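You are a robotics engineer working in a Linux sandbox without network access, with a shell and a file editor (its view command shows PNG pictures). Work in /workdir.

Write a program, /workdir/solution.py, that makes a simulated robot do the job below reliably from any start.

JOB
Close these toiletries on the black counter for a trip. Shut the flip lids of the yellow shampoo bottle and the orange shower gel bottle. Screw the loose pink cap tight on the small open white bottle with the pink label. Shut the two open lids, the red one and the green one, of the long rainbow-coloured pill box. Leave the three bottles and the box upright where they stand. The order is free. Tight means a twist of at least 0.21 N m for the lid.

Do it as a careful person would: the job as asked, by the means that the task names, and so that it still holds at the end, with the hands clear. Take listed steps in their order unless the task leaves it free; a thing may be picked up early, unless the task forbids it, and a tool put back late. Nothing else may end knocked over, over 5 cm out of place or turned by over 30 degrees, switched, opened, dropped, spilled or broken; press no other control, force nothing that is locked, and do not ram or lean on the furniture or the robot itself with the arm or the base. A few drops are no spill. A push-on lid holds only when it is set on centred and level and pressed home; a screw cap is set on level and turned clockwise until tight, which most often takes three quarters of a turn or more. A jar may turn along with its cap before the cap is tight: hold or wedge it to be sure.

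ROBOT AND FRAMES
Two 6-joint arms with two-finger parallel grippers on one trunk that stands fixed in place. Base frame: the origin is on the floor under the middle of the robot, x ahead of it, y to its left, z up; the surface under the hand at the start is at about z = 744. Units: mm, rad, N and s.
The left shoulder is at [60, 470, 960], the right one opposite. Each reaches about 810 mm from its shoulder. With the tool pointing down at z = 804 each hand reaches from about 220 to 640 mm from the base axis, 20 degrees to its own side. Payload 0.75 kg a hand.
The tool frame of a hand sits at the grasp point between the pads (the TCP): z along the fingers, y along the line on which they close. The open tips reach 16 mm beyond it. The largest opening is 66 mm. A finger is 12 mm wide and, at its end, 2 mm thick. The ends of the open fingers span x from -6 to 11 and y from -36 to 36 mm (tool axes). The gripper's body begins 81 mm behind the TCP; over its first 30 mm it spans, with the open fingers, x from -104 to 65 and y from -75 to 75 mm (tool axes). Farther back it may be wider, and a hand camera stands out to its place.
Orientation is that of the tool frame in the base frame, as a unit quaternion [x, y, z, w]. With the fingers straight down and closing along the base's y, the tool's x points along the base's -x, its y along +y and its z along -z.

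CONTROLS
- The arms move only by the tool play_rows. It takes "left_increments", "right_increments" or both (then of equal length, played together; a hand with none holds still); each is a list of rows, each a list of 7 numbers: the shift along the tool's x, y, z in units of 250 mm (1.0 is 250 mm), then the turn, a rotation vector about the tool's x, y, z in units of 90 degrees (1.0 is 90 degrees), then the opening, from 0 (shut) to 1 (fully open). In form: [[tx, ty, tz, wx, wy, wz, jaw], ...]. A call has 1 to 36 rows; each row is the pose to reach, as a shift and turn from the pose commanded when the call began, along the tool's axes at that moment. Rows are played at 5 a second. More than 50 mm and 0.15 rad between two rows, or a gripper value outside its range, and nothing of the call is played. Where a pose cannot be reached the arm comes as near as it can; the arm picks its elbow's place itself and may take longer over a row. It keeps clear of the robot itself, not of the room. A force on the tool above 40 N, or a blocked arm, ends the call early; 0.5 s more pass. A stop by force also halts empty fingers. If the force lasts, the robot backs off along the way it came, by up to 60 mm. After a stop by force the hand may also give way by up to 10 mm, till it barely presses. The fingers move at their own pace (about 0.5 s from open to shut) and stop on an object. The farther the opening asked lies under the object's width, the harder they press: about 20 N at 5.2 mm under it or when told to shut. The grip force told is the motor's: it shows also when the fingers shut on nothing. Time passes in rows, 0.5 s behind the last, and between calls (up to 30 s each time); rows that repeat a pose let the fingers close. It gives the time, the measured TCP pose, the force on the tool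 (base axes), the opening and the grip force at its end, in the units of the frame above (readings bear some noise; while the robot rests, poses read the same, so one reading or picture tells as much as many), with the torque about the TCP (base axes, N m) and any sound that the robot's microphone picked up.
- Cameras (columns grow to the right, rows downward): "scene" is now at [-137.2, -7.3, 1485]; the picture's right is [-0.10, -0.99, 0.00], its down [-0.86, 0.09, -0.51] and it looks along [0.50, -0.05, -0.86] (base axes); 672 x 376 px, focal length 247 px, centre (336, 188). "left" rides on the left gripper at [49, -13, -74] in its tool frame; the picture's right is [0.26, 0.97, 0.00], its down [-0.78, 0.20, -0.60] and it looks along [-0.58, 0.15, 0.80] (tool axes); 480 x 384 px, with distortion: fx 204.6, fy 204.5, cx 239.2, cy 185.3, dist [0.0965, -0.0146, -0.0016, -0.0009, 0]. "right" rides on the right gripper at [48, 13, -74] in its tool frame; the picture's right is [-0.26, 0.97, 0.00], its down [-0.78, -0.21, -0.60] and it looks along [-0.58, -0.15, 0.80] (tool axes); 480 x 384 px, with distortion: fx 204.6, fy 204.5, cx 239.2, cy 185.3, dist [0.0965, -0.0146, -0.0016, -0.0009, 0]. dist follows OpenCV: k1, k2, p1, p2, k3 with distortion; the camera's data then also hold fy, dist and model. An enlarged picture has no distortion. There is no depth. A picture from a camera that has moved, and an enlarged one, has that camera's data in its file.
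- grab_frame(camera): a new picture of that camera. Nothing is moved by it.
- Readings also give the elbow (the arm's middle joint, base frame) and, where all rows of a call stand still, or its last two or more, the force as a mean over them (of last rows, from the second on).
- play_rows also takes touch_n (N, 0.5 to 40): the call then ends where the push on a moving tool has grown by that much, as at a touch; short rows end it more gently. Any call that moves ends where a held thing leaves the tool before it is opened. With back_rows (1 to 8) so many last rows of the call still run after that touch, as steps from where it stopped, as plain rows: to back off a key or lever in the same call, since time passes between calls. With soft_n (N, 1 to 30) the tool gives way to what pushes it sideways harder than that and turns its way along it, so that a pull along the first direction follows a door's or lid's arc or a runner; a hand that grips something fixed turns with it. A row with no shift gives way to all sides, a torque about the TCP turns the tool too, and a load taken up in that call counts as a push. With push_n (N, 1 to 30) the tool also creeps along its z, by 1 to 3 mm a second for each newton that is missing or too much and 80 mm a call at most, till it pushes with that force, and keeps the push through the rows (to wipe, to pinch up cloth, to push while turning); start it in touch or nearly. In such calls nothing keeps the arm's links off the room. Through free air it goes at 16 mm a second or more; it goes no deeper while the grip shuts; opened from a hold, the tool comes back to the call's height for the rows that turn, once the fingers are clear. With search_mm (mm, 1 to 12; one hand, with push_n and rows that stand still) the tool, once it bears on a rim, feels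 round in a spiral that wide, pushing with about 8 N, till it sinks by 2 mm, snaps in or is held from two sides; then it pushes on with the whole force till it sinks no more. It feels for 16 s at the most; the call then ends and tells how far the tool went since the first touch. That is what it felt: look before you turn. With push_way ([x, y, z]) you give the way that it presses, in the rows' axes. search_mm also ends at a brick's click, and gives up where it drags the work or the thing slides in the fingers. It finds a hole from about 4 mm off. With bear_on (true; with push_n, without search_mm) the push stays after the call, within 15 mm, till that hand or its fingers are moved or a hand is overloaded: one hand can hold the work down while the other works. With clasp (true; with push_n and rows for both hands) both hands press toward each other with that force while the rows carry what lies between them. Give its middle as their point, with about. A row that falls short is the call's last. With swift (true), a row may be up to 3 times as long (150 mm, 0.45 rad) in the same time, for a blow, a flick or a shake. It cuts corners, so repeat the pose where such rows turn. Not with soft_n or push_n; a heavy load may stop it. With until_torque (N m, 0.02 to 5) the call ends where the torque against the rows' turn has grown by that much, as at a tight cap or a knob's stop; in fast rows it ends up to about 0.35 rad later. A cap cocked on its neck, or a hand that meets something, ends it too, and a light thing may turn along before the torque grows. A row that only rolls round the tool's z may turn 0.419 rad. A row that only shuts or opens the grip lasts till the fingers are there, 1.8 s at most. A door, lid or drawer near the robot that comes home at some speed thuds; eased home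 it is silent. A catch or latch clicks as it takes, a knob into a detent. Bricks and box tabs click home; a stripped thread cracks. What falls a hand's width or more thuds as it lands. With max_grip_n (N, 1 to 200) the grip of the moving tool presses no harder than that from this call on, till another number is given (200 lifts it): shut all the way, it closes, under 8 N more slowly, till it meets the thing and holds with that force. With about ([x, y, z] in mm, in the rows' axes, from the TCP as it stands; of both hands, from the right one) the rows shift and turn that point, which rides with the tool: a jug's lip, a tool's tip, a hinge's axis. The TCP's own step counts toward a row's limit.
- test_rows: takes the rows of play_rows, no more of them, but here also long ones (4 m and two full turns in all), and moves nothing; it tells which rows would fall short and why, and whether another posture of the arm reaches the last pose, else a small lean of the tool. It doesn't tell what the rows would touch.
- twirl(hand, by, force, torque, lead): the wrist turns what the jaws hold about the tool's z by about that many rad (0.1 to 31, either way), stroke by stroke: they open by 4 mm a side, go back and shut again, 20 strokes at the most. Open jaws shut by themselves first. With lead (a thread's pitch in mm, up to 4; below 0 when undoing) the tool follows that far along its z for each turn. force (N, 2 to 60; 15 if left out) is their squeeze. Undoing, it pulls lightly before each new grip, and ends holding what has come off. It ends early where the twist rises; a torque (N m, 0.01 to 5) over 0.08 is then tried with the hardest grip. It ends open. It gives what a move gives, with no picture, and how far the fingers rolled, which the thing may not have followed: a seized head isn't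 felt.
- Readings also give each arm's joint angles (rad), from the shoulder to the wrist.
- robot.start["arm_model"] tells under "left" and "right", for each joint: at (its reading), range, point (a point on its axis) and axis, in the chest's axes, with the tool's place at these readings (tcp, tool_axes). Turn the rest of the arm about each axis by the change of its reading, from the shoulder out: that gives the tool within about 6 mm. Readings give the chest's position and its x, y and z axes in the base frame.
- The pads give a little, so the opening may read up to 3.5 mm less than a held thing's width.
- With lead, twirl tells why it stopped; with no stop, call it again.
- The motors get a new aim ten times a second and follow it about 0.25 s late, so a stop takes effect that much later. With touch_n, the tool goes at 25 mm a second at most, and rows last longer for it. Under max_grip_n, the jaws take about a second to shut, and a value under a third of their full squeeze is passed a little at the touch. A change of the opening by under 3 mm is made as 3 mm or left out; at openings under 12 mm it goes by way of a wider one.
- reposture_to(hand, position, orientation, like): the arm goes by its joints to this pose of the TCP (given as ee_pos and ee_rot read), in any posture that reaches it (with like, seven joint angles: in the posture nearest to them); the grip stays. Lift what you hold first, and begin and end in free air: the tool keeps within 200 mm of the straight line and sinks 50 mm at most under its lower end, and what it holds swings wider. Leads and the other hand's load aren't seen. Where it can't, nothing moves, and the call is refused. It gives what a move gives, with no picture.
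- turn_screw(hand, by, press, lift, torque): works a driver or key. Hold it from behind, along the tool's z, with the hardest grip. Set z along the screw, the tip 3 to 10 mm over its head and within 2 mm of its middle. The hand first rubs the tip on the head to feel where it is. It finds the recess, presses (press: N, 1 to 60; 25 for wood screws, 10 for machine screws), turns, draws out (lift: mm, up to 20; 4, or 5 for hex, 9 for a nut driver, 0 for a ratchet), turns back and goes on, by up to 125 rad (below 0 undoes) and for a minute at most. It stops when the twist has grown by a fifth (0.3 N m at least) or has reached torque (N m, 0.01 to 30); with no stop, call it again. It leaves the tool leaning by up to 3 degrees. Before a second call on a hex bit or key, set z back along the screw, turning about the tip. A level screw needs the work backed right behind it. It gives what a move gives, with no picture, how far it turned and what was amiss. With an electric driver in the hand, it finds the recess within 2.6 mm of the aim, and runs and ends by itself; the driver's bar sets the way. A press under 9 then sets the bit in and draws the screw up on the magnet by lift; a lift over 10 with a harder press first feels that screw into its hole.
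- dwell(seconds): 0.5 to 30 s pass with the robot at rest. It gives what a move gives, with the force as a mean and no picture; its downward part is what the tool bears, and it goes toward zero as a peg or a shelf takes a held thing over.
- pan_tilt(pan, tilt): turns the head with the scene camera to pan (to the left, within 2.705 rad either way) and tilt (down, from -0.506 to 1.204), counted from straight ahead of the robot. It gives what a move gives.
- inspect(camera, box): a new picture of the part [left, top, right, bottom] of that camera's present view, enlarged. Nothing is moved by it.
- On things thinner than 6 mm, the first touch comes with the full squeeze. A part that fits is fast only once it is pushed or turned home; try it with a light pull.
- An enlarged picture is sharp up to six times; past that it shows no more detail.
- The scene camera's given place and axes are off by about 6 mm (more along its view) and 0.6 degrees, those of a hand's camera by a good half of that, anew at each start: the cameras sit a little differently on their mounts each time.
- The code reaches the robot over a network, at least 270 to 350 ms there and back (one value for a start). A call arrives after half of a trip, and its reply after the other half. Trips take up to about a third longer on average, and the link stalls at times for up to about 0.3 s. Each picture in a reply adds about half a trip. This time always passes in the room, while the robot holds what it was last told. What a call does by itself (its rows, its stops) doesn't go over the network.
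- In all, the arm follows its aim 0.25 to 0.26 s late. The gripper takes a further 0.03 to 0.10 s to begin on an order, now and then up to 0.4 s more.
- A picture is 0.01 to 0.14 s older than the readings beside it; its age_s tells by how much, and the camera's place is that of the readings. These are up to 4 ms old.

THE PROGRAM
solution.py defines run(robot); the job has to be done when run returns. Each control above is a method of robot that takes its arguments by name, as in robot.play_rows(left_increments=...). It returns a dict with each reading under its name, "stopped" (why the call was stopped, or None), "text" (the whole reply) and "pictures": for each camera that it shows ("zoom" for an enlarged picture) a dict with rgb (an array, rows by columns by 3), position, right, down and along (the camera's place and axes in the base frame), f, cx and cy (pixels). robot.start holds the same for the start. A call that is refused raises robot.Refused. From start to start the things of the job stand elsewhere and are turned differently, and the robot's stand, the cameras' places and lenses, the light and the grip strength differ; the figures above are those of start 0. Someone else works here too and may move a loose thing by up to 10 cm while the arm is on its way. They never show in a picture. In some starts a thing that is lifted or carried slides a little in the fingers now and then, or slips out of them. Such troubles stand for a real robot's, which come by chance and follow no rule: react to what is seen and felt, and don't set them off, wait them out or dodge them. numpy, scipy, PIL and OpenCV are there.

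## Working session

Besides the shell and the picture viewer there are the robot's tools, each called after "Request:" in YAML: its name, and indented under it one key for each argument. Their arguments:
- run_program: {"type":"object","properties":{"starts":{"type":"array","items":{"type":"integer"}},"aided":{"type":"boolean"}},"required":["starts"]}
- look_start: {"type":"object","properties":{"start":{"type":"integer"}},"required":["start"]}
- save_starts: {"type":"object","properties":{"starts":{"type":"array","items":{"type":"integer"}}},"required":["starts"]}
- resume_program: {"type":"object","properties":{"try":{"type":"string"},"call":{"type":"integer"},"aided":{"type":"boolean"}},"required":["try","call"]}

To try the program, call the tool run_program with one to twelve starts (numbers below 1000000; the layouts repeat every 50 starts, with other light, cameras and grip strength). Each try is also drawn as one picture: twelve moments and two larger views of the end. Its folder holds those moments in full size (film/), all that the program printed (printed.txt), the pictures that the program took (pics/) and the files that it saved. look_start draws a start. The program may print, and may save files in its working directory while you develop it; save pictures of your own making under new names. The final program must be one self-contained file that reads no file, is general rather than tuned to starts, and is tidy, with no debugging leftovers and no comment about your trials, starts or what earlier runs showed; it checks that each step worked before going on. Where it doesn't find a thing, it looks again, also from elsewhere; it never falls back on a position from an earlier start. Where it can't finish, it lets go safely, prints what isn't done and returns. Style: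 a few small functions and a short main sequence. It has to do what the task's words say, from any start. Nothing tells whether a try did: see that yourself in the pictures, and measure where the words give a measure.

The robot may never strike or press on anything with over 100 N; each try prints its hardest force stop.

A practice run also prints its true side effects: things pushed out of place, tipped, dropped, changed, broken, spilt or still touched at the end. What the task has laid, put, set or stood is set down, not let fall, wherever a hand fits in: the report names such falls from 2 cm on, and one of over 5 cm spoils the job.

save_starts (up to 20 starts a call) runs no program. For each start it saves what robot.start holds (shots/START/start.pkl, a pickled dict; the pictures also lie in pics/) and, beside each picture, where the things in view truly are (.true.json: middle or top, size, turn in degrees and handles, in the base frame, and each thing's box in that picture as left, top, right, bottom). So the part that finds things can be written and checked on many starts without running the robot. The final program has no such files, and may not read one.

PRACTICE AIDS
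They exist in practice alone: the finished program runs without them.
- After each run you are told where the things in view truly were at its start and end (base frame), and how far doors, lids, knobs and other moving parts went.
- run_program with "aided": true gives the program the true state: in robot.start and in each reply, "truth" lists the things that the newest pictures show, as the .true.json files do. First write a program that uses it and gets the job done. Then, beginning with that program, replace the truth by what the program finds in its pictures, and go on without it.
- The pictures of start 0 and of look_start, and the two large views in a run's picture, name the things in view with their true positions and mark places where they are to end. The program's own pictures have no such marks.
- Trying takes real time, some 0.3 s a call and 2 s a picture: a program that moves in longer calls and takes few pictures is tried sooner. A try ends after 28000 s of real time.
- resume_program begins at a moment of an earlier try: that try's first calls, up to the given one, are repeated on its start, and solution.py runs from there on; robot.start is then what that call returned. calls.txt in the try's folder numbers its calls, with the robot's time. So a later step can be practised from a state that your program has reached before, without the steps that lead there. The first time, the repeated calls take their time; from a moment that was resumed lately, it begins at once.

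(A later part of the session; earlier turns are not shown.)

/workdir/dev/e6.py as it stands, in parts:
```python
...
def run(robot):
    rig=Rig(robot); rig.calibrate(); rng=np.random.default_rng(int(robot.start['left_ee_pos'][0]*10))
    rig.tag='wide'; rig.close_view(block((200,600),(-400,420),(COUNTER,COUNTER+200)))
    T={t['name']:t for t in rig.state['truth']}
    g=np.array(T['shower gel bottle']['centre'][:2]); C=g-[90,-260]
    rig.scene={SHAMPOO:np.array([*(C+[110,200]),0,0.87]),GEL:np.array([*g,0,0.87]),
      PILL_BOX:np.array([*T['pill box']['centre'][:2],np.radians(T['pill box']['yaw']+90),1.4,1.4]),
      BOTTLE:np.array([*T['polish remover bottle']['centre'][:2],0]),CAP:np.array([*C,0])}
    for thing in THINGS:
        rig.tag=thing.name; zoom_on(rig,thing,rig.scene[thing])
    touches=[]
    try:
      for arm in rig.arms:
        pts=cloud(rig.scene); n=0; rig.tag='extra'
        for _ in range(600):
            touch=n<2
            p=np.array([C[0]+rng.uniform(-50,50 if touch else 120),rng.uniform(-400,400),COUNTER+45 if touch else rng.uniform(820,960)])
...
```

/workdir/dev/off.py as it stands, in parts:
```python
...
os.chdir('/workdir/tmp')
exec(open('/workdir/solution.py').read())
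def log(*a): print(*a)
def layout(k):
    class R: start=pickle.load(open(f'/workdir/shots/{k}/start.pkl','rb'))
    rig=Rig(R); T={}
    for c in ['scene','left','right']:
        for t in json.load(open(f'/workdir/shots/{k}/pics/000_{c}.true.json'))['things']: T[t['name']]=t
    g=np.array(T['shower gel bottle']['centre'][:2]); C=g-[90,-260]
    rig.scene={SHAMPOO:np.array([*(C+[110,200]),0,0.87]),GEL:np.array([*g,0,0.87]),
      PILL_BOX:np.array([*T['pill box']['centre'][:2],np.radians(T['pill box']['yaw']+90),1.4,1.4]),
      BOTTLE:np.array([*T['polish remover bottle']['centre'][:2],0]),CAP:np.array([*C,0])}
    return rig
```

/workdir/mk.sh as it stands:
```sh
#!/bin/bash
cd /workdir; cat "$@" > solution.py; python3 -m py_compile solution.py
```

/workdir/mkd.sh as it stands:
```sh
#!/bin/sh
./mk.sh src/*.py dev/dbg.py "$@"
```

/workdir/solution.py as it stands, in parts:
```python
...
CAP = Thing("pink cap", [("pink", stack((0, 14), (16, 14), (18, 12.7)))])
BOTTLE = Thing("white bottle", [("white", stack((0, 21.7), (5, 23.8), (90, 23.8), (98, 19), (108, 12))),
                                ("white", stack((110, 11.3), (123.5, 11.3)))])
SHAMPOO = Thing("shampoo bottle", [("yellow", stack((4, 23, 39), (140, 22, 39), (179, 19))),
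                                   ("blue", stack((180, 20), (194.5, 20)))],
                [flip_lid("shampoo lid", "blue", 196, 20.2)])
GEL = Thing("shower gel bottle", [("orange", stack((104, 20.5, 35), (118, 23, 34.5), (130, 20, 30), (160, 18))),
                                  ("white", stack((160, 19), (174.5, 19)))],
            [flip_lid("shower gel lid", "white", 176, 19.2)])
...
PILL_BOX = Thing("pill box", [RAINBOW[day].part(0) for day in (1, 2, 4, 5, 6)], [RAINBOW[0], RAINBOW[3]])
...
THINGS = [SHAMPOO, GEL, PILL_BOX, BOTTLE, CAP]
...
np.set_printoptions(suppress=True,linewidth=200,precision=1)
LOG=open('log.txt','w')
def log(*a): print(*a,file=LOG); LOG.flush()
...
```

Request:
run_program:
  starts: [2,4,7,8,10,13,55,69]
  aided: true

```text
start 2: the program crashed; ended at 64 s after 35 calls; force stops 0; side effects: none; picture: runs/008_start2/film.png
truly, at the start (base frame, mm): junior shampoo bottle flip lid middle [410.0, 290.0, 958.0], turned to 50.0 degrees (shut 0.0, open 150.0); shower gel bottle flip lid middle [390.0, -170.0, 938.0], turned to 50.0 degrees (shut 0.0, open 150.0); polish remover bottle middle [408.0, 74.0, 810.0], turned 125.0 degrees; flip middle [274.0, 5.0, 789.0], turned to 80.0 degrees (shut 0.0, open 125.0); flip middle [343.0, -32.0, 789.0], turned to 80.0 degrees (shut 0.0, open 125.0); shower gel bottle middle [380.0, -170.0, 832.0], turned -90.0 degrees; flip middle [311.0, -36.0, 768.0], turned to -0.0 degrees (shut 0.0, open 125.0); flip middle [288.0, -24.0, 768.0], turned to -0.0 degrees (shut 0.0, open 125.0); flip middle [356.0, -61.0, 768.0], turned to -0.0 degrees (shut 0.0, open 125.0); flip middle [379.0, -74.0, 768.0], turned to -0.0 degrees (shut 0.0, open 125.0); pill box middle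 [334.0, -48.0, 755.0], turned -29.0 degrees; flip middle [402.0, -86.0, 768.0], turned to -0.0 degrees (shut 0.0, open 125.0); junior shampoo bottle middle [400.0, 290.0, 841.0], turned -90.0 degrees; lid middle [290.0, 90.0, 753.0], turned -90.0 degrees; sponge middle [530.0, -140.0, 760.0]; tumbler middle [540.0, 60.0, 790.0], turned -90.0 degrees
truly, at the end (base frame, mm): junior shampoo bottle flip lid middle [410.0, 290.0, 958.0], turned to 50.0 degrees (shut 0.0, open 150.0); shower gel bottle flip lid middle [390.0, -170.0, 938.0], turned to 50.0 degrees (shut 0.0, open 150.0); polish remover bottle middle [408.0, 74.0, 810.0], turned 125.0 degrees; flip middle [274.0, 5.0, 789.0], turned to 80.0 degrees (shut 0.0, open 125.0); flip middle [343.0, -32.0, 789.0], turned to 80.0 degrees (shut 0.0, open 125.0); spare pump head middle [522.0, 449.0, 895.0], slid to -0.0 (shut 0.0, open 11.0); spare pump middle [530.0, 450.0, 813.0], turned -82.0 degrees; junior shampoo bottle middle [400.0, 290.0, 841.0], turned -90.0 degrees; clear spare bottle middle [530.0, 450.0, 805.0], turned -82.0 degrees; blue refill cap middle [640.0, 350.0, 910.0], turned -98.0 degrees; face cloth middle [561.0, -516.0, 747.0], its own corners [[400.0, -363.0, 747.0], [408.0, -665.0, 747.0], [712.0, -663.0, 747.0], [704.0, -361.0, 747.0]], 100% lying open; shower gel bottle middle [380.0, -170.0, 832.0], turned -90.0 degrees
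truly, parts that move: junior shampoo bottle flip lid turns from 0 (shut) to 150 (open) degrees: 50 at the start, 50 to 50 on the way, 50 at the end; shower gel bottle flip lid turns from 0 (shut) to 150 (open) degrees: 50 at the start, 50 to 50 on the way, 50 at the end; flip turns from 0 (shut) to 125 (open) degrees: 80 at the start, 80 to 80 on the way, 80 at the end; flip turns from 0 (shut) to 125 (open) degrees: 80 at the start, 80 to 80 on the way, 80 at the end; flip turns from 0 (shut) to 125 (open) degrees: -0 at the start, -0 to -0 on the way, -0 at the end; flip turns from 0 (shut) to 125 (open) degrees: -0 at the start, -0 to -0 on the way, -0 at the end; flip turns from 0 (shut) to 125 (open) degrees: -0 at the start, -0 to -0 on the way, -0 at the end; flip turns from 0 (shut) to 125 (open) degrees: -0 at the start, -0 to -0 on the way, -0 at the end
Traceback (most recent call last):
  File "solution.py", line 762, in run
    PILL_BOX:np.array([*T['pill box']['centre'][:2],np.radians(T['pill box']['yaw']+90),1.4,1.4]),
                        ~^^^^^^^^^^^^
KeyError: 'pill box'

start 4: the program crashed; ended at 59 s after 35 calls; force stops 0; side effects: none; picture: runs/008_start4/film.png
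truly, at the start (base frame, mm): junior shampoo bottle flip lid middle [510.0, 240.0, 958.0], turned to 50.0 degrees (shut 0.0, open 150.0); shower gel bottle flip lid middle [490.0, -220.0, 938.0], turned to 50.0 degrees (shut 0.0, open 150.0); polish remover bottle middle [496.0, -65.0, 810.0], turned -94.0 degrees; flip middle [392.0, -117.0, 789.0], turned to 80.0 degrees (shut 0.0, open 125.0); flip middle [401.0, -195.0, 789.0], turned to 80.0 degrees (shut 0.0, open 125.0); shower gel bottle middle [480.0, -220.0, 832.0], turned -90.0 degrees; flip middle [376.0, -145.0, 768.0], turned to -0.0 degrees (shut 0.0, open 125.0); flip middle [379.0, -171.0, 768.0], turned to -0.0 degrees (shut 0.0, open 125.0); flip middle [385.0, -223.0, 768.0], turned to -0.0 degrees (shut 0.0, open 125.0); flip middle [388.0, -249.0, 768.0], turned to -0.0 degrees (shut 0.0, open 125.0); pill box middle [383.0, -197.0, 755.0], turned -83.0 degrees; flip middle [391.0, -275.0, 768.0], turned to -0.0 degrees (shut 0.0, open 125.0); lid middle [390.0, 40.0, 753.0], turned -90.0 degrees; spare pump head middle [622.0, 399.0, 895.0], slid to -0.0 (shut 0.0, open 11.0); spare pump middle [630.0, 400.0, 813.0], turned -82.0 degrees; sponge middle [630.0, -190.0, 760.0]
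truly, at the end (base frame, mm): junior shampoo bottle flip lid middle [510.0, 240.0, 958.0], turned to 50.0 degrees (shut 0.0, open 150.0); shower gel bottle flip lid middle [490.0, -220.0, 938.0], turned to 50.0 degrees (shut 0.0, open 150.0); polish remover bottle middle [496.0, -65.0, 810.0], turned -94.0 degrees; flip middle [392.0, -117.0, 789.0], turned to 80.0 degrees (shut 0.0, open 125.0); flip middle [401.0, -195.0, 789.0], turned to 80.0 degrees (shut 0.0, open 125.0); spare pump head middle [622.0, 399.0, 895.0], slid to -0.0 (shut 0.0, open 11.0); flip middle [391.0, -275.0, 768.0], turned to -0.0 degrees (shut 0.0, open 125.0); spare pump middle [630.0, 400.0, 813.0], turned -82.0 degrees; junior shampoo bottle middle [500.0, 240.0, 841.0], turned -90.0 degrees; flip middle [388.0, -249.0, 768.0], turned to -0.0 degrees (shut 0.0, open 125.0); shower gel bottle middle [480.0, -220.0, 832.0], turned -90.0 degrees; flip middle [385.0, -223.0, 768.0], turned to -0.0 degrees (shut 0.0, open 125.0)
truly, parts that move: junior shampoo bottle flip lid turns from 0 (shut) to 150 (open) degrees: 50 at the start, 50 to 50 on the way, 50 at the end; shower gel bottle flip lid turns from 0 (shut) to 150 (open) degrees: 50 at the start, 50 to 50 on the way, 50 at the end; flip turns from 0 (shut) to 125 (open) degrees: 80 at the start, 80 to 80 on the way, 80 at the end; flip turns from 0 (shut) to 125 (open) degrees: 80 at the start, 80 to 80 on the way, 80 at the end; flip turns from 0 (shut) to 125 (open) degrees: -0 at the start, -0 to -0 on the way, -0 at the end; flip turns from 0 (shut) to 125 (open) degrees: -0 at the start, -0 to -0 on the way, -0 at the end; flip turns from 0 (shut) to 125 (open) degrees: -0 at the start, -0 to -0 on the way, -0 at the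 end; flip turns from 0 (shut) to 125 (open) degrees: -0 at the start, -0 to -0 on the way, -0 at the end
Traceback (most recent call last):
  File "solution.py", line 762, in run
    PILL_BOX:np.array([*T['pill box']['centre'][:2],np.radians(T['pill box']['yaw']+90),1.4,1.4]),
                        ~^^^^^^^^^^^^
KeyError: 'pill box'

start 7: the program crashed; ended at 60 s after 35 calls; force stops 0; side effects: none; picture: runs/008_start7/film.png
truly, at the start (base frame, mm): junior shampoo bottle flip lid middle [510.0, 340.0, 958.0], turned to 50.0 degrees (shut 0.0, open 150.0); shower gel bottle flip lid middle [490.0, -120.0, 938.0], turned to 50.0 degrees (shut 0.0, open 150.0); polish remover bottle middle [423.0, 77.0, 810.0], turned 3.0 degrees; flip middle [404.0, -197.0, 789.0], turned to 80.0 degrees (shut 0.0, open 125.0); flip middle [380.0, -123.0, 789.0], turned to 80.0 degrees (shut 0.0, open 125.0); shower gel bottle middle [480.0, -120.0, 832.0], turned -90.0 degrees; flip middle [406.0, -141.0, 768.0], turned to -0.0 degrees (shut 0.0, open 125.0); flip middle [414.0, -166.0, 768.0], turned to -0.0 degrees (shut 0.0, open 125.0); flip middle [390.0, -92.0, 768.0], turned to -0.0 degrees (shut 0.0, open 125.0); flip middle [382.0, -67.0, 768.0], turned to -0.0 degrees (shut 0.0, open 125.0); flip middle [374.0, -43.0, 768.0], turned to -0.0 degrees (shut 0.0, open 125.0); pill box middle [397.0, -117.0, 755.0], turned 108.0 degrees; spare pump head middle [622.0, 499.0, 895.0], slid to -0.0 (shut 0.0, open 11.0); spare pump middle [630.0, 500.0, 813.0], turned -82.0 degrees
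truly, at the end (base frame, mm): junior shampoo bottle flip lid middle [510.0, 340.0, 958.0], turned to 50.0 degrees (shut 0.0, open 150.0); shower gel bottle flip lid middle [490.0, -120.0, 938.0], turned to 50.0 degrees (shut 0.0, open 150.0); polish remover bottle middle [423.0, 77.0, 810.0], turned 3.0 degrees; flip middle [404.0, -197.0, 789.0], turned to 80.0 degrees (shut 0.0, open 125.0); flip middle [380.0, -123.0, 789.0], turned to 80.0 degrees (shut 0.0, open 125.0); junior shampoo bottle middle [500.0, 340.0, 841.0], turned -90.0 degrees; spare pump head middle [622.0, 499.0, 895.0], slid to -0.0 (shut 0.0, open 11.0); spare pump middle [630.0, 500.0, 813.0], turned -82.0 degrees; clear spare bottle middle [630.0, 500.0, 805.0], turned -82.0 degrees
truly, parts that move: junior shampoo bottle flip lid turns from 0 (shut) to 150 (open) degrees: 50 at the start, 50 to 50 on the way, 50 at the end; shower gel bottle flip lid turns from 0 (shut) to 150 (open) degrees: 50 at the start, 50 to 50 on the way, 50 at the end; flip turns from 0 (shut) to 125 (open) degrees: 80 at the start, 80 to 80 on the way, 80 at the end; flip turns from 0 (shut) to 125 (open) degrees: 80 at the start, 80 to 80 on the way, 80 at the end; flip turns from 0 (shut) to 125 (open) degrees: -0 at the start, -0 to -0 on the way, -0 at the end; flip turns from 0 (shut) to 125 (open) degrees: -0 at the start, -0 to -0 on the way, -0 at the end; flip turns from 0 (shut) to 125 (open) degrees: -0 at the start, -0 to -0 on the way, -0 at the end; flip turns from 0 (shut) to 125 (open) degrees: -0 at the start, -0 to -0 on the way, -0 at the end
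Traceback (most recent call last):
  File "solution.py", line 760, in run
    g=np.array(T['shower gel bottle']['centre'][:2]); C=g-[90,-260]
               ~^^^^^^^^^^^^^^^^^^^^^
KeyError: 'shower gel bottle'

start 8: the program crashed; ended at 60 s after 35 calls; force stops 0; side effects: none; picture: runs/008_start8/film.png
truly, at the start (base frame, mm): junior shampoo bottle flip lid middle [410.0, 290.0, 958.0], turned to 50.0 degrees (shut 0.0, open 150.0); shower gel bottle flip lid middle [390.0, -170.0, 938.0], turned to 50.0 degrees (shut 0.0, open 150.0); polish remover bottle middle [262.0, 23.0, 810.0], turned -42.0 degrees; flip middle [257.0, -226.0, 789.0], turned to 80.0 degrees (shut 0.0, open 125.0); flip middle [279.0, -151.0, 789.0], turned to 80.0 degrees (shut 0.0, open 125.0); shower gel bottle middle [380.0, -170.0, 832.0], turned -90.0 degrees; lid middle [290.0, 90.0, 753.0], turned -90.0 degrees; junior shampoo bottle middle [400.0, 290.0, 841.0], turned -90.0 degrees; flip middle [282.0, -206.0, 768.0], turned to -0.0 degrees (shut 0.0, open 125.0); flip middle [290.0, -181.0, 768.0], turned to -0.0 degrees (shut 0.0, open 125.0); scrubbing brush middle [577.0, -250.0, 786.0], turned 5.0 degrees; flip middle [304.0, -131.0, 768.0], turned to -0.0 degrees (shut 0.0, open 125.0); pill box middle [296.0, -156.0, 755.0], turned 74.0 degrees; flip middle [319.0, -81.0, 768.0], turned to -0.0 degrees (shut 0.0, open 125.0); flip middle [311.0, -106.0, 768.0], turned to -0.0 degrees (shut 0.0, open 125.0); sponge middle [530.0, -140.0, 760.0]
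truly, at the end (base frame, mm): junior shampoo bottle flip lid middle [410.0, 290.0, 958.0], turned to 50.0 degrees (shut 0.0, open 150.0); shower gel bottle flip lid middle [390.0, -170.0, 938.0], turned to 50.0 degrees (shut 0.0, open 150.0); polish remover bottle middle [262.0, 23.0, 810.0], turned -42.0 degrees; flip middle [257.0, -226.0, 789.0], turned to 80.0 degrees (shut 0.0, open 125.0); flip middle [279.0, -151.0, 789.0], turned to 80.0 degrees (shut 0.0, open 125.0); spare pump head middle [522.0, 449.0, 895.0], slid to -0.0 (shut 0.0, open 11.0); spare pump middle [530.0, 450.0, 813.0], turned -82.0 degrees; junior shampoo bottle middle [400.0, 290.0, 841.0], turned -90.0 degrees; clear spare bottle middle [530.0, 450.0, 805.0], turned -82.0 degrees; blue refill cap middle [640.0, 350.0, 910.0], turned -98.0 degrees; face cloth middle [561.0, -516.0, 747.0], its own corners [[400.0, -363.0, 747.0], [408.0, -666.0, 747.0], [712.0, -663.0, 747.0], [704.0, -361.0, 747.0]], 100% lying open; shower gel bottle middle [380.0, -170.0, 832.0], turned -90.0 degrees; flip middle [282.0, -206.0, 768.0], turned to -0.0 degrees (shut 0.0, open 125.0)
truly, parts that move: junior shampoo bottle flip lid turns from 0 (shut) to 150 (open) degrees: 50 at the start, 50 to 50 on the way, 50 at the end; shower gel bottle flip lid turns from 0 (shut) to 150 (open) degrees: 50 at the start, 50 to 50 on the way, 50 at the end; flip turns from 0 (shut) to 125 (open) degrees: 80 at the start, 80 to 80 on the way, 80 at the end; flip turns from 0 (shut) to 125 (open) degrees: 80 at the start, 80 to 80 on the way, 80 at the end; flip turns from 0 (shut) to 125 (open) degrees: -0 at the start, -0 to -0 on the way, -0 at the end; flip turns from 0 (shut) to 125 (open) degrees: -0 at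 the start, -0 to -0 on the way, -0 at the end; flip turns from 0 (shut) to 125 (open) degrees: -0 at the start, -0 to -0 on the way, -0 at the end; flip turns from 0 (shut) to 125 (open) degrees: -0 at the start, -0 to -0 on the way, -0 at the end
Traceback (most recent call last):
  File "solution.py", line 762, in run
    PILL_BOX:np.array([*T['pill box']['centre'][:2],np.radians(T['pill box']['yaw']+90),1.4,1.4]),
                        ~^^^^^^^^^^^^
KeyError: 'pill box'

start 10: the program crashed; ended at 59 s after 35 calls; force stops 0; side effects: none; picture: runs/008_start10/film.png
truly, at the start (base frame, mm): junior shampoo bottle flip lid middle [460.0, 340.0, 958.0], turned to 50.0 degrees (shut 0.0, open 150.0); shower gel bottle flip lid middle [440.0, -120.0, 938.0], turned to 50.0 degrees (shut 0.0, open 150.0); polish remover bottle middle [509.0, 180.0, 810.0], turned 83.0 degrees; flip middle [387.0, -8.0, 789.0], turned to 80.0 degrees (shut 0.0, open 125.0); flip middle [349.0, -76.0, 789.0], turned to 80.0 degrees (shut 0.0, open 125.0); shower gel bottle middle [430.0, -120.0, 832.0], turned -90.0 degrees; flip middle [319.0, -89.0, 768.0], turned to -0.0 degrees (shut 0.0, open 125.0); flip middle [345.0, -44.0, 768.0], turned to -0.0 degrees (shut 0.0, open 125.0); flip middle [307.0, -112.0, 768.0], turned to -0.0 degrees (shut 0.0, open 125.0); flip middle [358.0, -21.0, 768.0], turned to -0.0 degrees (shut 0.0, open 125.0); flip middle [294.0, -134.0, 768.0], turned to -0.0 degrees (shut 0.0, open 125.0); pill box middle [333.0, -67.0, 755.0], turned -120.0 degrees; lid middle [340.0, 140.0, 753.0], turned -90.0 degrees; spare pump head middle [572.0, 499.0, 895.0], slid to -0.0 (shut 0.0, open 11.0); sponge middle [580.0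, -90.0, 760.0]
truly, at the end (base frame, mm): junior shampoo bottle flip lid middle [460.0, 340.0, 958.0], turned to 50.0 degrees (shut 0.0, open 150.0); shower gel bottle flip lid middle [440.0, -120.0, 938.0], turned to 50.0 degrees (shut 0.0, open 150.0); polish remover bottle middle [509.0, 180.0, 810.0], turned 83.0 degrees; flip middle [387.0, -8.0, 789.0], turned to 80.0 degrees (shut 0.0, open 125.0); flip middle [349.0, -76.0, 789.0], turned to 80.0 degrees (shut 0.0, open 125.0); spare pump head middle [572.0, 499.0, 895.0], slid to -0.0 (shut 0.0, open 11.0); junior shampoo bottle middle [450.0, 340.0, 841.0], turned -90.0 degrees; spare pump middle [580.0, 500.0, 813.0], turned -82.0 degrees; clear spare bottle middle [580.0, 500.0, 805.0], turned -82.0 degrees; blue refill cap middle [690.0, 400.0, 910.0], turned -98.0 degrees
truly, parts that move: junior shampoo bottle flip lid turns from 0 (shut) to 150 (open) degrees: 50 at the start, 50 to 50 on the way, 50 at the end; shower gel bottle flip lid turns from 0 (shut) to 150 (open) degrees: 50 at the start, 50 to 50 on the way, 50 at the end; flip turns from 0 (shut) to 125 (open) degrees: 80 at the start, 80 to 80 on the way, 80 at the end; flip turns from 0 (shut) to 125 (open) degrees: 80 at the start, 80 to 80 on the way, 80 at the end; flip turns from 0 (shut) to 125 (open) degrees: -0 at the start, -0 to -0 on the way, -0 at the end; flip turns from 0 (shut) to 125 (open) degrees: -0 at the start, -0 to -0 on the way, -0 at the end; flip turns from 0 (shut) to 125 (open) degrees: -0 at the start, -0 to -0 on the way, -0 at the end; flip turns from 0 (shut) to 125 (open) degrees: -0 at the start, -0 to -0 on the way, -0 at the end
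Traceback (most recent call last):
  File "solution.py", line 760, in run
    g=np.array(T['shower gel bottle']['centre'][:2]); C=g-[90,-260]
               ~^^^^^^^^^^^^^^^^^^^^^
KeyError: 'shower gel bottle'

start 13: the program crashed; ended at 61 s after 35 calls; force stops 0; side effects: none; picture: runs/008_start13/film.png
truly, at the start (base frame, mm): junior shampoo bottle flip lid middle [460.0, 290.0, 958.0], turned to 50.0 degrees (shut 0.0, open 150.0); shower gel bottle flip lid middle [440.0, -170.0, 938.0], turned to 50.0 degrees (shut 0.0, open 150.0); polish remover bottle middle [446.0, -43.0, 810.0], turned -10.0 degrees; flip middle [372.0, -36.0, 789.0], turned to 80.0 degrees (shut 0.0, open 125.0); flip middle [334.0, -104.0, 789.0], turned to 80.0 degrees (shut 0.0, open 125.0); shower gel bottle middle [430.0, -170.0, 832.0], turned -90.0 degrees; flip middle [291.0, -140.0, 768.0], turned to -0.0 degrees (shut 0.0, open 125.0); flip middle [304.0, -117.0, 768.0], turned to -0.0 degrees (shut 0.0, open 125.0); flip middle [278.0, -162.0, 768.0], turned to -0.0 degrees (shut 0.0, open 125.0); flip middle [330.0, -72.0, 768.0], turned to -0.0 degrees (shut 0.0, open 125.0); flip middle [343.0, -49.0, 768.0], turned to -0.0 degrees (shut 0.0, open 125.0); pill box middle [318.0, -95.0, 755.0], turned -120.0 degrees; lid middle [340.0, 90.0, 753.0], turned -90.0 degrees; spare pump head middle [572.0, 449.0, 895.0], slid to -0.0 (shut 0.0, open 11.0); spare pump middle [580.0, 450.0, 813.0], turned -82.0 degrees; soap pump head middle [554.0, 939.0, 755.0], slid to -0.0 (shut 0.0, open 11.0)
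truly, at the end (base frame, mm): junior shampoo bottle flip lid middle [460.0, 290.0, 958.0], turned to 50.0 degrees (shut 0.0, open 150.0); shower gel bottle flip lid middle [440.0, -170.0, 938.0], turned to 50.0 degrees (shut 0.0, open 150.0); polish remover bottle middle [446.0, -43.0, 810.0], turned -10.0 degrees; flip middle [372.0, -36.0, 789.0], turned to 80.0 degrees (shut 0.0, open 125.0); flip middle [334.0, -104.0, 789.0], turned to 80.0 degrees (shut 0.0, open 125.0); spare pump head middle [572.0, 449.0, 895.0], slid to -0.0 (shut 0.0, open 11.0); spare pump middle [580.0, 450.0, 813.0], turned -82.0 degrees; junior shampoo bottle middle [450.0, 290.0, 841.0], turned -90.0 degrees; clear spare bottle middle [580.0, 450.0, 805.0], turned -82.0 degrees; blue refill cap middle [690.0, 350.0, 910.0], turned -98.0 degrees; shower gel bottle middle [430.0, -170.0, 832.0], turned -90.0 degrees; face cloth middle [611.0, -516.0, 747.0], its own corners [[450.0, -363.0, 747.0], [458.0, -666.0, 747.0], [762.0, -663.0, 747.0], [754.0, -361.0, 747.0]], 100% lying open
truly, parts that move: junior shampoo bottle flip lid turns from 0 (shut) to 150 (open) degrees: 50 at the start, 50 to 50 on the way, 50 at the end; shower gel bottle flip lid turns from 0 (shut) to 150 (open) degrees: 50 at the start, 50 to 50 on the way, 50 at the end; flip turns from 0 (shut) to 125 (open) degrees: 80 at the start, 80 to 80 on the way, 80 at the end; flip turns from 0 (shut) to 125 (open) degrees: 80 at the start, 80 to 80 on the way, 80 at the end; flip turns from 0 (shut) to 125 (open) degrees: -0 at the start, -0 to -0 on the way, -0 at the end; flip turns from 0 (shut) to 125 (open) degrees: -0 at the start, -0 to -0 on the way, -0 at the end; flip turns from 0 (shut) to 125 (open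) degrees: -0 at the start, -0 to -0 on the way, -0 at the end; flip turns from 0 (shut) to 125 (open) degrees: -0 at the start, -0 to -0 on the way, -0 at the end
Traceback (most recent call last):
  File "solution.py", line 762, in run
    PILL_BOX:np.array([*T['pill box']['centre'][:2],np.radians(T['pill box']['yaw']+90),1.4,1.4]),
                        ~^^^^^^^^^^^^
KeyError: 'pill box'

start 55: the program crashed; ended at 61 s after 35 calls; force stops 0; side effects: none; picture: runs/008_start55/film.png
truly, at the start (base frame, mm): junior shampoo bottle flip lid middle [510.0, 290.0, 958.0], turned to 50.0 degrees (shut 0.0, open 150.0); shower gel bottle flip lid middle [490.0, -170.0, 938.0], turned to 50.0 degrees (shut 0.0, open 150.0); polish remover bottle middle [469.0, 64.0, 810.0], turned 177.0 degrees; flip middle [302.0, -207.0, 789.0], turned to 80.0 degrees (shut 0.0, open 125.0); flip middle [350.0, -145.0, 789.0], turned to 80.0 degrees (shut 0.0, open 125.0); shower gel bottle middle [480.0, -170.0, 832.0], turned -90.0 degrees; flip middle [333.0, -198.0, 768.0], turned to -0.0 degrees (shut 0.0, open 125.0); flip middle [349.0, -177.0, 768.0], turned to -0.0 degrees (shut 0.0, open 125.0); flip middle [381.0, -136.0, 768.0], turned to -0.0 degrees (shut 0.0, open 125.0); flip middle [396.0, -115.0, 768.0], turned to -0.0 degrees (shut 0.0, open 125.0); pill box middle [364.0, -156.0, 755.0], turned 52.0 degrees; flip middle [412.0, -95.0, 768.0], turned to -0.0 degrees (shut 0.0, open 125.0); lid middle [390.0, 90.0, 753.0], turned -90.0 degrees; junior shampoo bottle middle [500.0, 290.0, 841.0], turned -90.0 degrees
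truly, at the end (base frame, mm): junior shampoo bottle flip lid middle [510.0, 290.0, 958.0], turned to 50.0 degrees (shut 0.0, open 150.0); shower gel bottle flip lid middle [490.0, -170.0, 938.0], turned to 50.0 degrees (shut 0.0, open 150.0); polish remover bottle middle [469.0, 64.0, 810.0], turned 177.0 degrees; flip middle [302.0, -207.0, 789.0], turned to 80.0 degrees (shut 0.0, open 125.0); flip middle [350.0, -145.0, 789.0], turned to 80.0 degrees (shut 0.0, open 125.0); spare pump head middle [622.0, 449.0, 895.0], slid to -0.0 (shut 0.0, open 11.0); junior shampoo bottle middle [500.0, 290.0, 841.0], turned -90.0 degrees; spare pump middle [630.0, 450.0, 813.0], turned -82.0 degrees; clear spare bottle middle [630.0, 450.0, 805.0], turned -82.0 degrees
truly, parts that move: junior shampoo bottle flip lid turns from 0 (shut) to 150 (open) degrees: 50 at the start, 50 to 50 on the way, 50 at the end; shower gel bottle flip lid turns from 0 (shut) to 150 (open) degrees: 50 at the start, 50 to 50 on the way, 50 at the end; flip turns from 0 (shut) to 125 (open) degrees: 80 at the start, 80 to 80 on the way, 80 at the end; flip turns from 0 (shut) to 125 (open) degrees: 80 at the start, 80 to 80 on the way, 80 at the end; flip turns from 0 (shut) to 125 (open) degrees: -0 at the start, -0 to -0 on the way, -0 at the end; flip turns from 0 (shut) to 125 (open) degrees: -0 at the start, -0 to -0 on the way, -0 at the end; flip turns from 0 (shut) to 125 (open) degrees: -0 at the start, -0 to -0 on the way, -0 at the end; flip turns from 0 (shut) to 125 (open) degrees: -0 at the start, -0 to -0 on the way, -0 at the end
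Traceback (most recent call last):
  File "solution.py", line 760, in run
    g=np.array(T['shower gel bottle']['centre'][:2]); C=g-[90,-260]
               ~^^^^^^^^^^^^^^^^^^^^^
KeyError: 'shower gel bottle'

start 69: the program ran to its end; ended at 231 s after 138 calls; force stops 0; side effects: none; picture: runs/008_start69/film.png
truly, at the start (base frame, mm): junior shampoo bottle flip lid middle [410.0, 240.0, 958.0], turned to 50.0 degrees (shut 0.0, open 150.0); shower gel bottle flip lid middle [390.0, -220.0, 938.0], turned to 50.0 degrees (shut 0.0, open 150.0); polish remover bottle middle [431.0, 109.0, 810.0], turned -124.0 degrees; flip middle [236.0, -316.0, 789.0], turned to 80.0 degrees (shut 0.0, open 125.0); flip middle [228.0, -239.0, 789.0], turned to 80.0 degrees (shut 0.0, open 125.0); shower gel bottle middle [380.0, -220.0, 832.0], turned -90.0 degrees; lid middle [290.0, 40.0, 753.0], turned -90.0 degrees; flip middle [250.0, -263.0, 768.0], turned to -0.0 degrees (shut 0.0, open 125.0); flip middle [252.0, -289.0, 768.0], turned to -0.0 degrees (shut 0.0, open 125.0); flip middle [244.0, -211.0, 768.0], turned to -0.0 degrees (shut 0.0, open 125.0); flip middle [242.0, -185.0, 768.0], turned to -0.0 degrees (shut 0.0, open 125.0); junior shampoo bottle middle [400.0, 240.0, 841.0], turned -90.0 degrees; flip middle [239.0, -159.0, 768.0], turned to -0.0 degrees (shut 0.0, open 125.0); pill box middle [246.0, -237.0, 755.0], turned 96.0 degrees; sponge middle [530.0, -190.0, 760.0]; scrubbing brush middle [577.0, -300.0, 786.0], turned 5.0 degrees
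truly, at the end (base frame, mm): junior shampoo bottle flip lid middle [410.0, 240.0, 958.0], turned to 50.0 degrees (shut 0.0, open 150.0); shower gel bottle flip lid middle [390.0, -220.0, 938.0], turned to 50.0 degrees (shut 0.0, open 150.0); polish remover bottle middle [431.0, 109.0, 810.0], turned -124.0 degrees; flip middle [236.0, -316.0, 789.0], turned to 80.0 degrees (shut 0.0, open 125.0); flip middle [228.0, -239.0, 789.0], turned to 80.0 degrees (shut 0.0, open 125.0); spare pump head middle [522.0, 399.0, 895.0], slid to -0.0 (shut 0.0, open 11.0); spare pump middle [530.0, 400.0, 813.0], turned -82.0 degrees; junior shampoo bottle middle [400.0, 240.0, 841.0], turned -90.0 degrees; clear spare bottle middle [530.0, 400.0, 805.0], turned -82.0 degrees; shower gel bottle middle [380.0, -220.0, 832.0], turned -90.0 degrees; flip middle [252.0, -289.0, 768.0], turned to -0.0 degrees (shut 0.0, open 125.0); flip middle [250.0, -263.0, 768.0], turned to -0.0 degrees (shut 0.0, open 125.0); blue refill cap middle [640.0, 300.0, 910.0], turned -98.0 degrees; face cloth middle [561.0, -566.0, 747.0], its own corners [[400.0, -413.0, 747.0], [408.0, -715.0, 747.0], [712.0, -713.0, 747.0], [704.0, -411.0, 747.0]], 100% lying open; pill box middle [246.0, -237.0, 755.0], turned 96.0 degrees
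truly, parts that move: junior shampoo bottle flip lid turns from 0 (shut) to 150 (open) degrees: 50 at the start, 50 to 50 on the way, 50 at the end; shower gel bottle flip lid turns from 0 (shut) to 150 (open) degrees: 50 at the start, 50 to 50 on the way, 50 at the end; flip turns from 0 (shut) to 125 (open) degrees: 80 at the start, 80 to 80 on the way, 80 at the end; flip turns from 0 (shut) to 125 (open) degrees: 80 at the start, 80 to 80 on the way, 80 at the end; flip turns from 0 (shut) to 125 (open) degrees: -0 at the start, -0 to -0 on the way, -0 at the end; flip turns from 0 (shut) to 125 (open) degrees: -0 at the start, -0 to -0 on the way, -0 at the end; flip turns from 0 (shut) to 125 (open) degrees: -0 at the start, -0 to -0 on the way, -0 at the end; flip turns from 0 (shut) to 125 (open) degrees: -0 at the start, -0 to -0 on the way, -0 at the end
```

```bash
cd /workdir && python3 - <<'E'
import json
L=[]
for k in range(20):
    T={}
    for c in ['scene','left','right']:
        for t in json.load(open(f'shots/{k}/pics/000_{c}.true.json'))['things']: T[t['name']]=t
    L.append(T['polish remover bottle']['centre'][:2]+T['shower gel bottle']['centre'][:2]+T['pill box']['centre'][:2]+[T['pill box']['yaw']])
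open('dev/lay.py','w').write('LAYOUTS=%r\n'%L+'''
def true_scene(k):
    bx,by,gx,gy,px,py,yaw=LAYOUTS[k]; C=np.array([gx-90,gy+260])
    return {SHAMPOO:np.array([*(C+[110,200]),0,0.87]),GEL:np.array([gx,gy,0,0.87]),PILL_BOX:np.array([px,py,np.radians(yaw+90),1.4,1.4]),
            BOTTLE:np.array([bx,by,0.]),CAP:np.array([*C,0.])}
def which(truth):
    c=[t['centre'][:2] for t in truth]
    return max(range(20),key=lambda k:(LAYOUTS[k][:2] in c)+(LAYOUTS[k][4:6] in c))
''')
s=open('dev/e6.py').read()
a=s.index("    T={t['name']"); b=s.index("    for thing in THINGS:")
s=s[:a]+"    rig.scene=true_scene(which(robot.start['truth'])); C=rig.scene[CAP]\n"+s[b:]
open('dev/e6.py','w').write(s)
E
./mkd.sh dev/lay.py dev/e6.py; python3 - <<'E'
exec(open('/workdir/solution.py').read().replace("open('log.txt'","open('/tmp/log.txt'"))
import json
for k in range(20):
    tr=sum([json.load(open(f'/workdir/shots/{k}/pics/000_{c}.true.json'))['things'] for c in ['scene','left','right']],[])
    print(which(tr),end=' ')
E
grep -E "TOUCH|look" runs/008_start69/log.txt
```

```text
0 1 2 3 4 5 6 7 8 9 10 11 12 13 14 15 16 17 18 19    look left predicted err [1.9 0.2 1.3] [ 0.1 -0.3 -0.3] after [ 0.5 -0.   0.3] mount [ 0.5 -0.   1. ]
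   look right predicted err [ 0.2 -0.2 -0.4] [ 0.1 -0.   0.1] after [ 0.  -0.  -0.2] mount [ 3.2 -4.  -8.6]
   look left predicted err [ 0.2 -0.9  2.6] [-0.3 -0.  -0. ] after [-0.1 -0.   0.8] mount [ 0.5 -0.1 -0.1]
TOUCH 2.9463612881999097
   look left predicted err [-0.4 -0.4  1.5] [-0.3  0.1  0.2] after [-0.3 -0.1  0.9] mount [ 0.5 -0.1 -0.7]
TOUCH -1.0270065027582405
   look left predicted err [-0.   0.7  0.2] [-0.   0.1  0.1] after [-0.   0.5  0.2] mount [ 0.4 -0.1 -0.7]
   look left predicted err [ 0.4 -0.4  0.5] [-0.2  0.   0.1] after [ 0.3 -0.3  0.3] mount [ 0.4 -0.1 -0.9]
   look left predicted err [ 0.3 -0.1 -0.5] [-0.1  0.1  0.1] after [ 0.2 -0.  -0.4] mount [ 0.4 -0.1 -0.8]
   look left predicted err [ 0.1 -0.3 -0.6] [0.1 0.  0.1] after [ 0.1 -0.2 -0.5] mount [ 0.3 -0.2 -0.7]
   look left predicted err [-0.9 -0.4 -0.6] [-0.2 -0.1  0.1] after [-0.5 -0.1 -0.1] mount [ 0.3 -0.2 -0.6]
   look left predicted err [-1.   0.3 -0.7] [-0.1 -0.2 -0. ] after [-0.7  0.3 -0.4] mount [ 0.3 -0.2 -0.3]
   look left predicted err [ 0.  -0.1 -2. ] [0.2 0.2 0.1] after [ 0.1 -0.1 -1.6] mount [ 0.3 -0.2 -0.3]
   look left predicted err [-0.7 -0.2 -0.9] [0.1 0.3 0.3] after [-0.5 -0.2 -0.7] mount [ 0.4 -0.1 -0.2]
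   look right predicted err [ 2.3 -1.9  3. ] [-0.1 -0.   0.1] after [ 0.4 -0.3  0.6] mount [  3.6  -4.  -10.6]
TOUCH -1.9464405978550303
   look right predicted err [ 0.3 -2.3  0.4] [ 0.3 -0.2  0.2] after [ 0.  -1.1  0.1] mount [  3.6  -4.3 -10.7]
TOUCH -1.6486358718418614
   look right predicted err [0.1 0.2 0.6] [-0.1 -0.1  0.1] after [ 0.  -0.   0.3] mount [  3.5  -4.3 -10.7]
   look right predicted err [ 0.4 -0.4  0.5] [-0.2 -0.1  0. ] after [ 0.2 -0.3  0.4] mount [  3.6  -4.2 -10.7]
   look right predicted err [-5.1  0.7  3. ] [0.9 0.3 0.4] after [-3.7  0.2  1.5] mount [  4.   -4.1 -11.6]
   look right predicted err [-2.4  1.2  2.1] [0.6 0.2 0.3] after [-1.4  1.   1.3] mount [  4.2  -4.  -12.4]
   look right predicted err [-0.9 -0.5  0.1] [-0.2  0.   0.1] after [-0.5 -0.3  0.2] mount [  4.1  -3.9 -12. ]
   look right predicted err [-1.2  0.4  0. ] [-0.1  0.1  0. ] after [-0.8  0.3  0.1] mount [  4.1  -3.9 -11.7]
   look right predicted err [-0.3 -0.1 -0.8] [-0.1  0.   0. ] after [-0.1  0.  -0.4] mount [  4.1  -3.9 -11.4]
   look right predicted err [-0.1  0.6  0.1] [-0.1  0.2  0.1] after [-0.1  0.4  0. ] mount [  4.   -3.9 -11.4]
```

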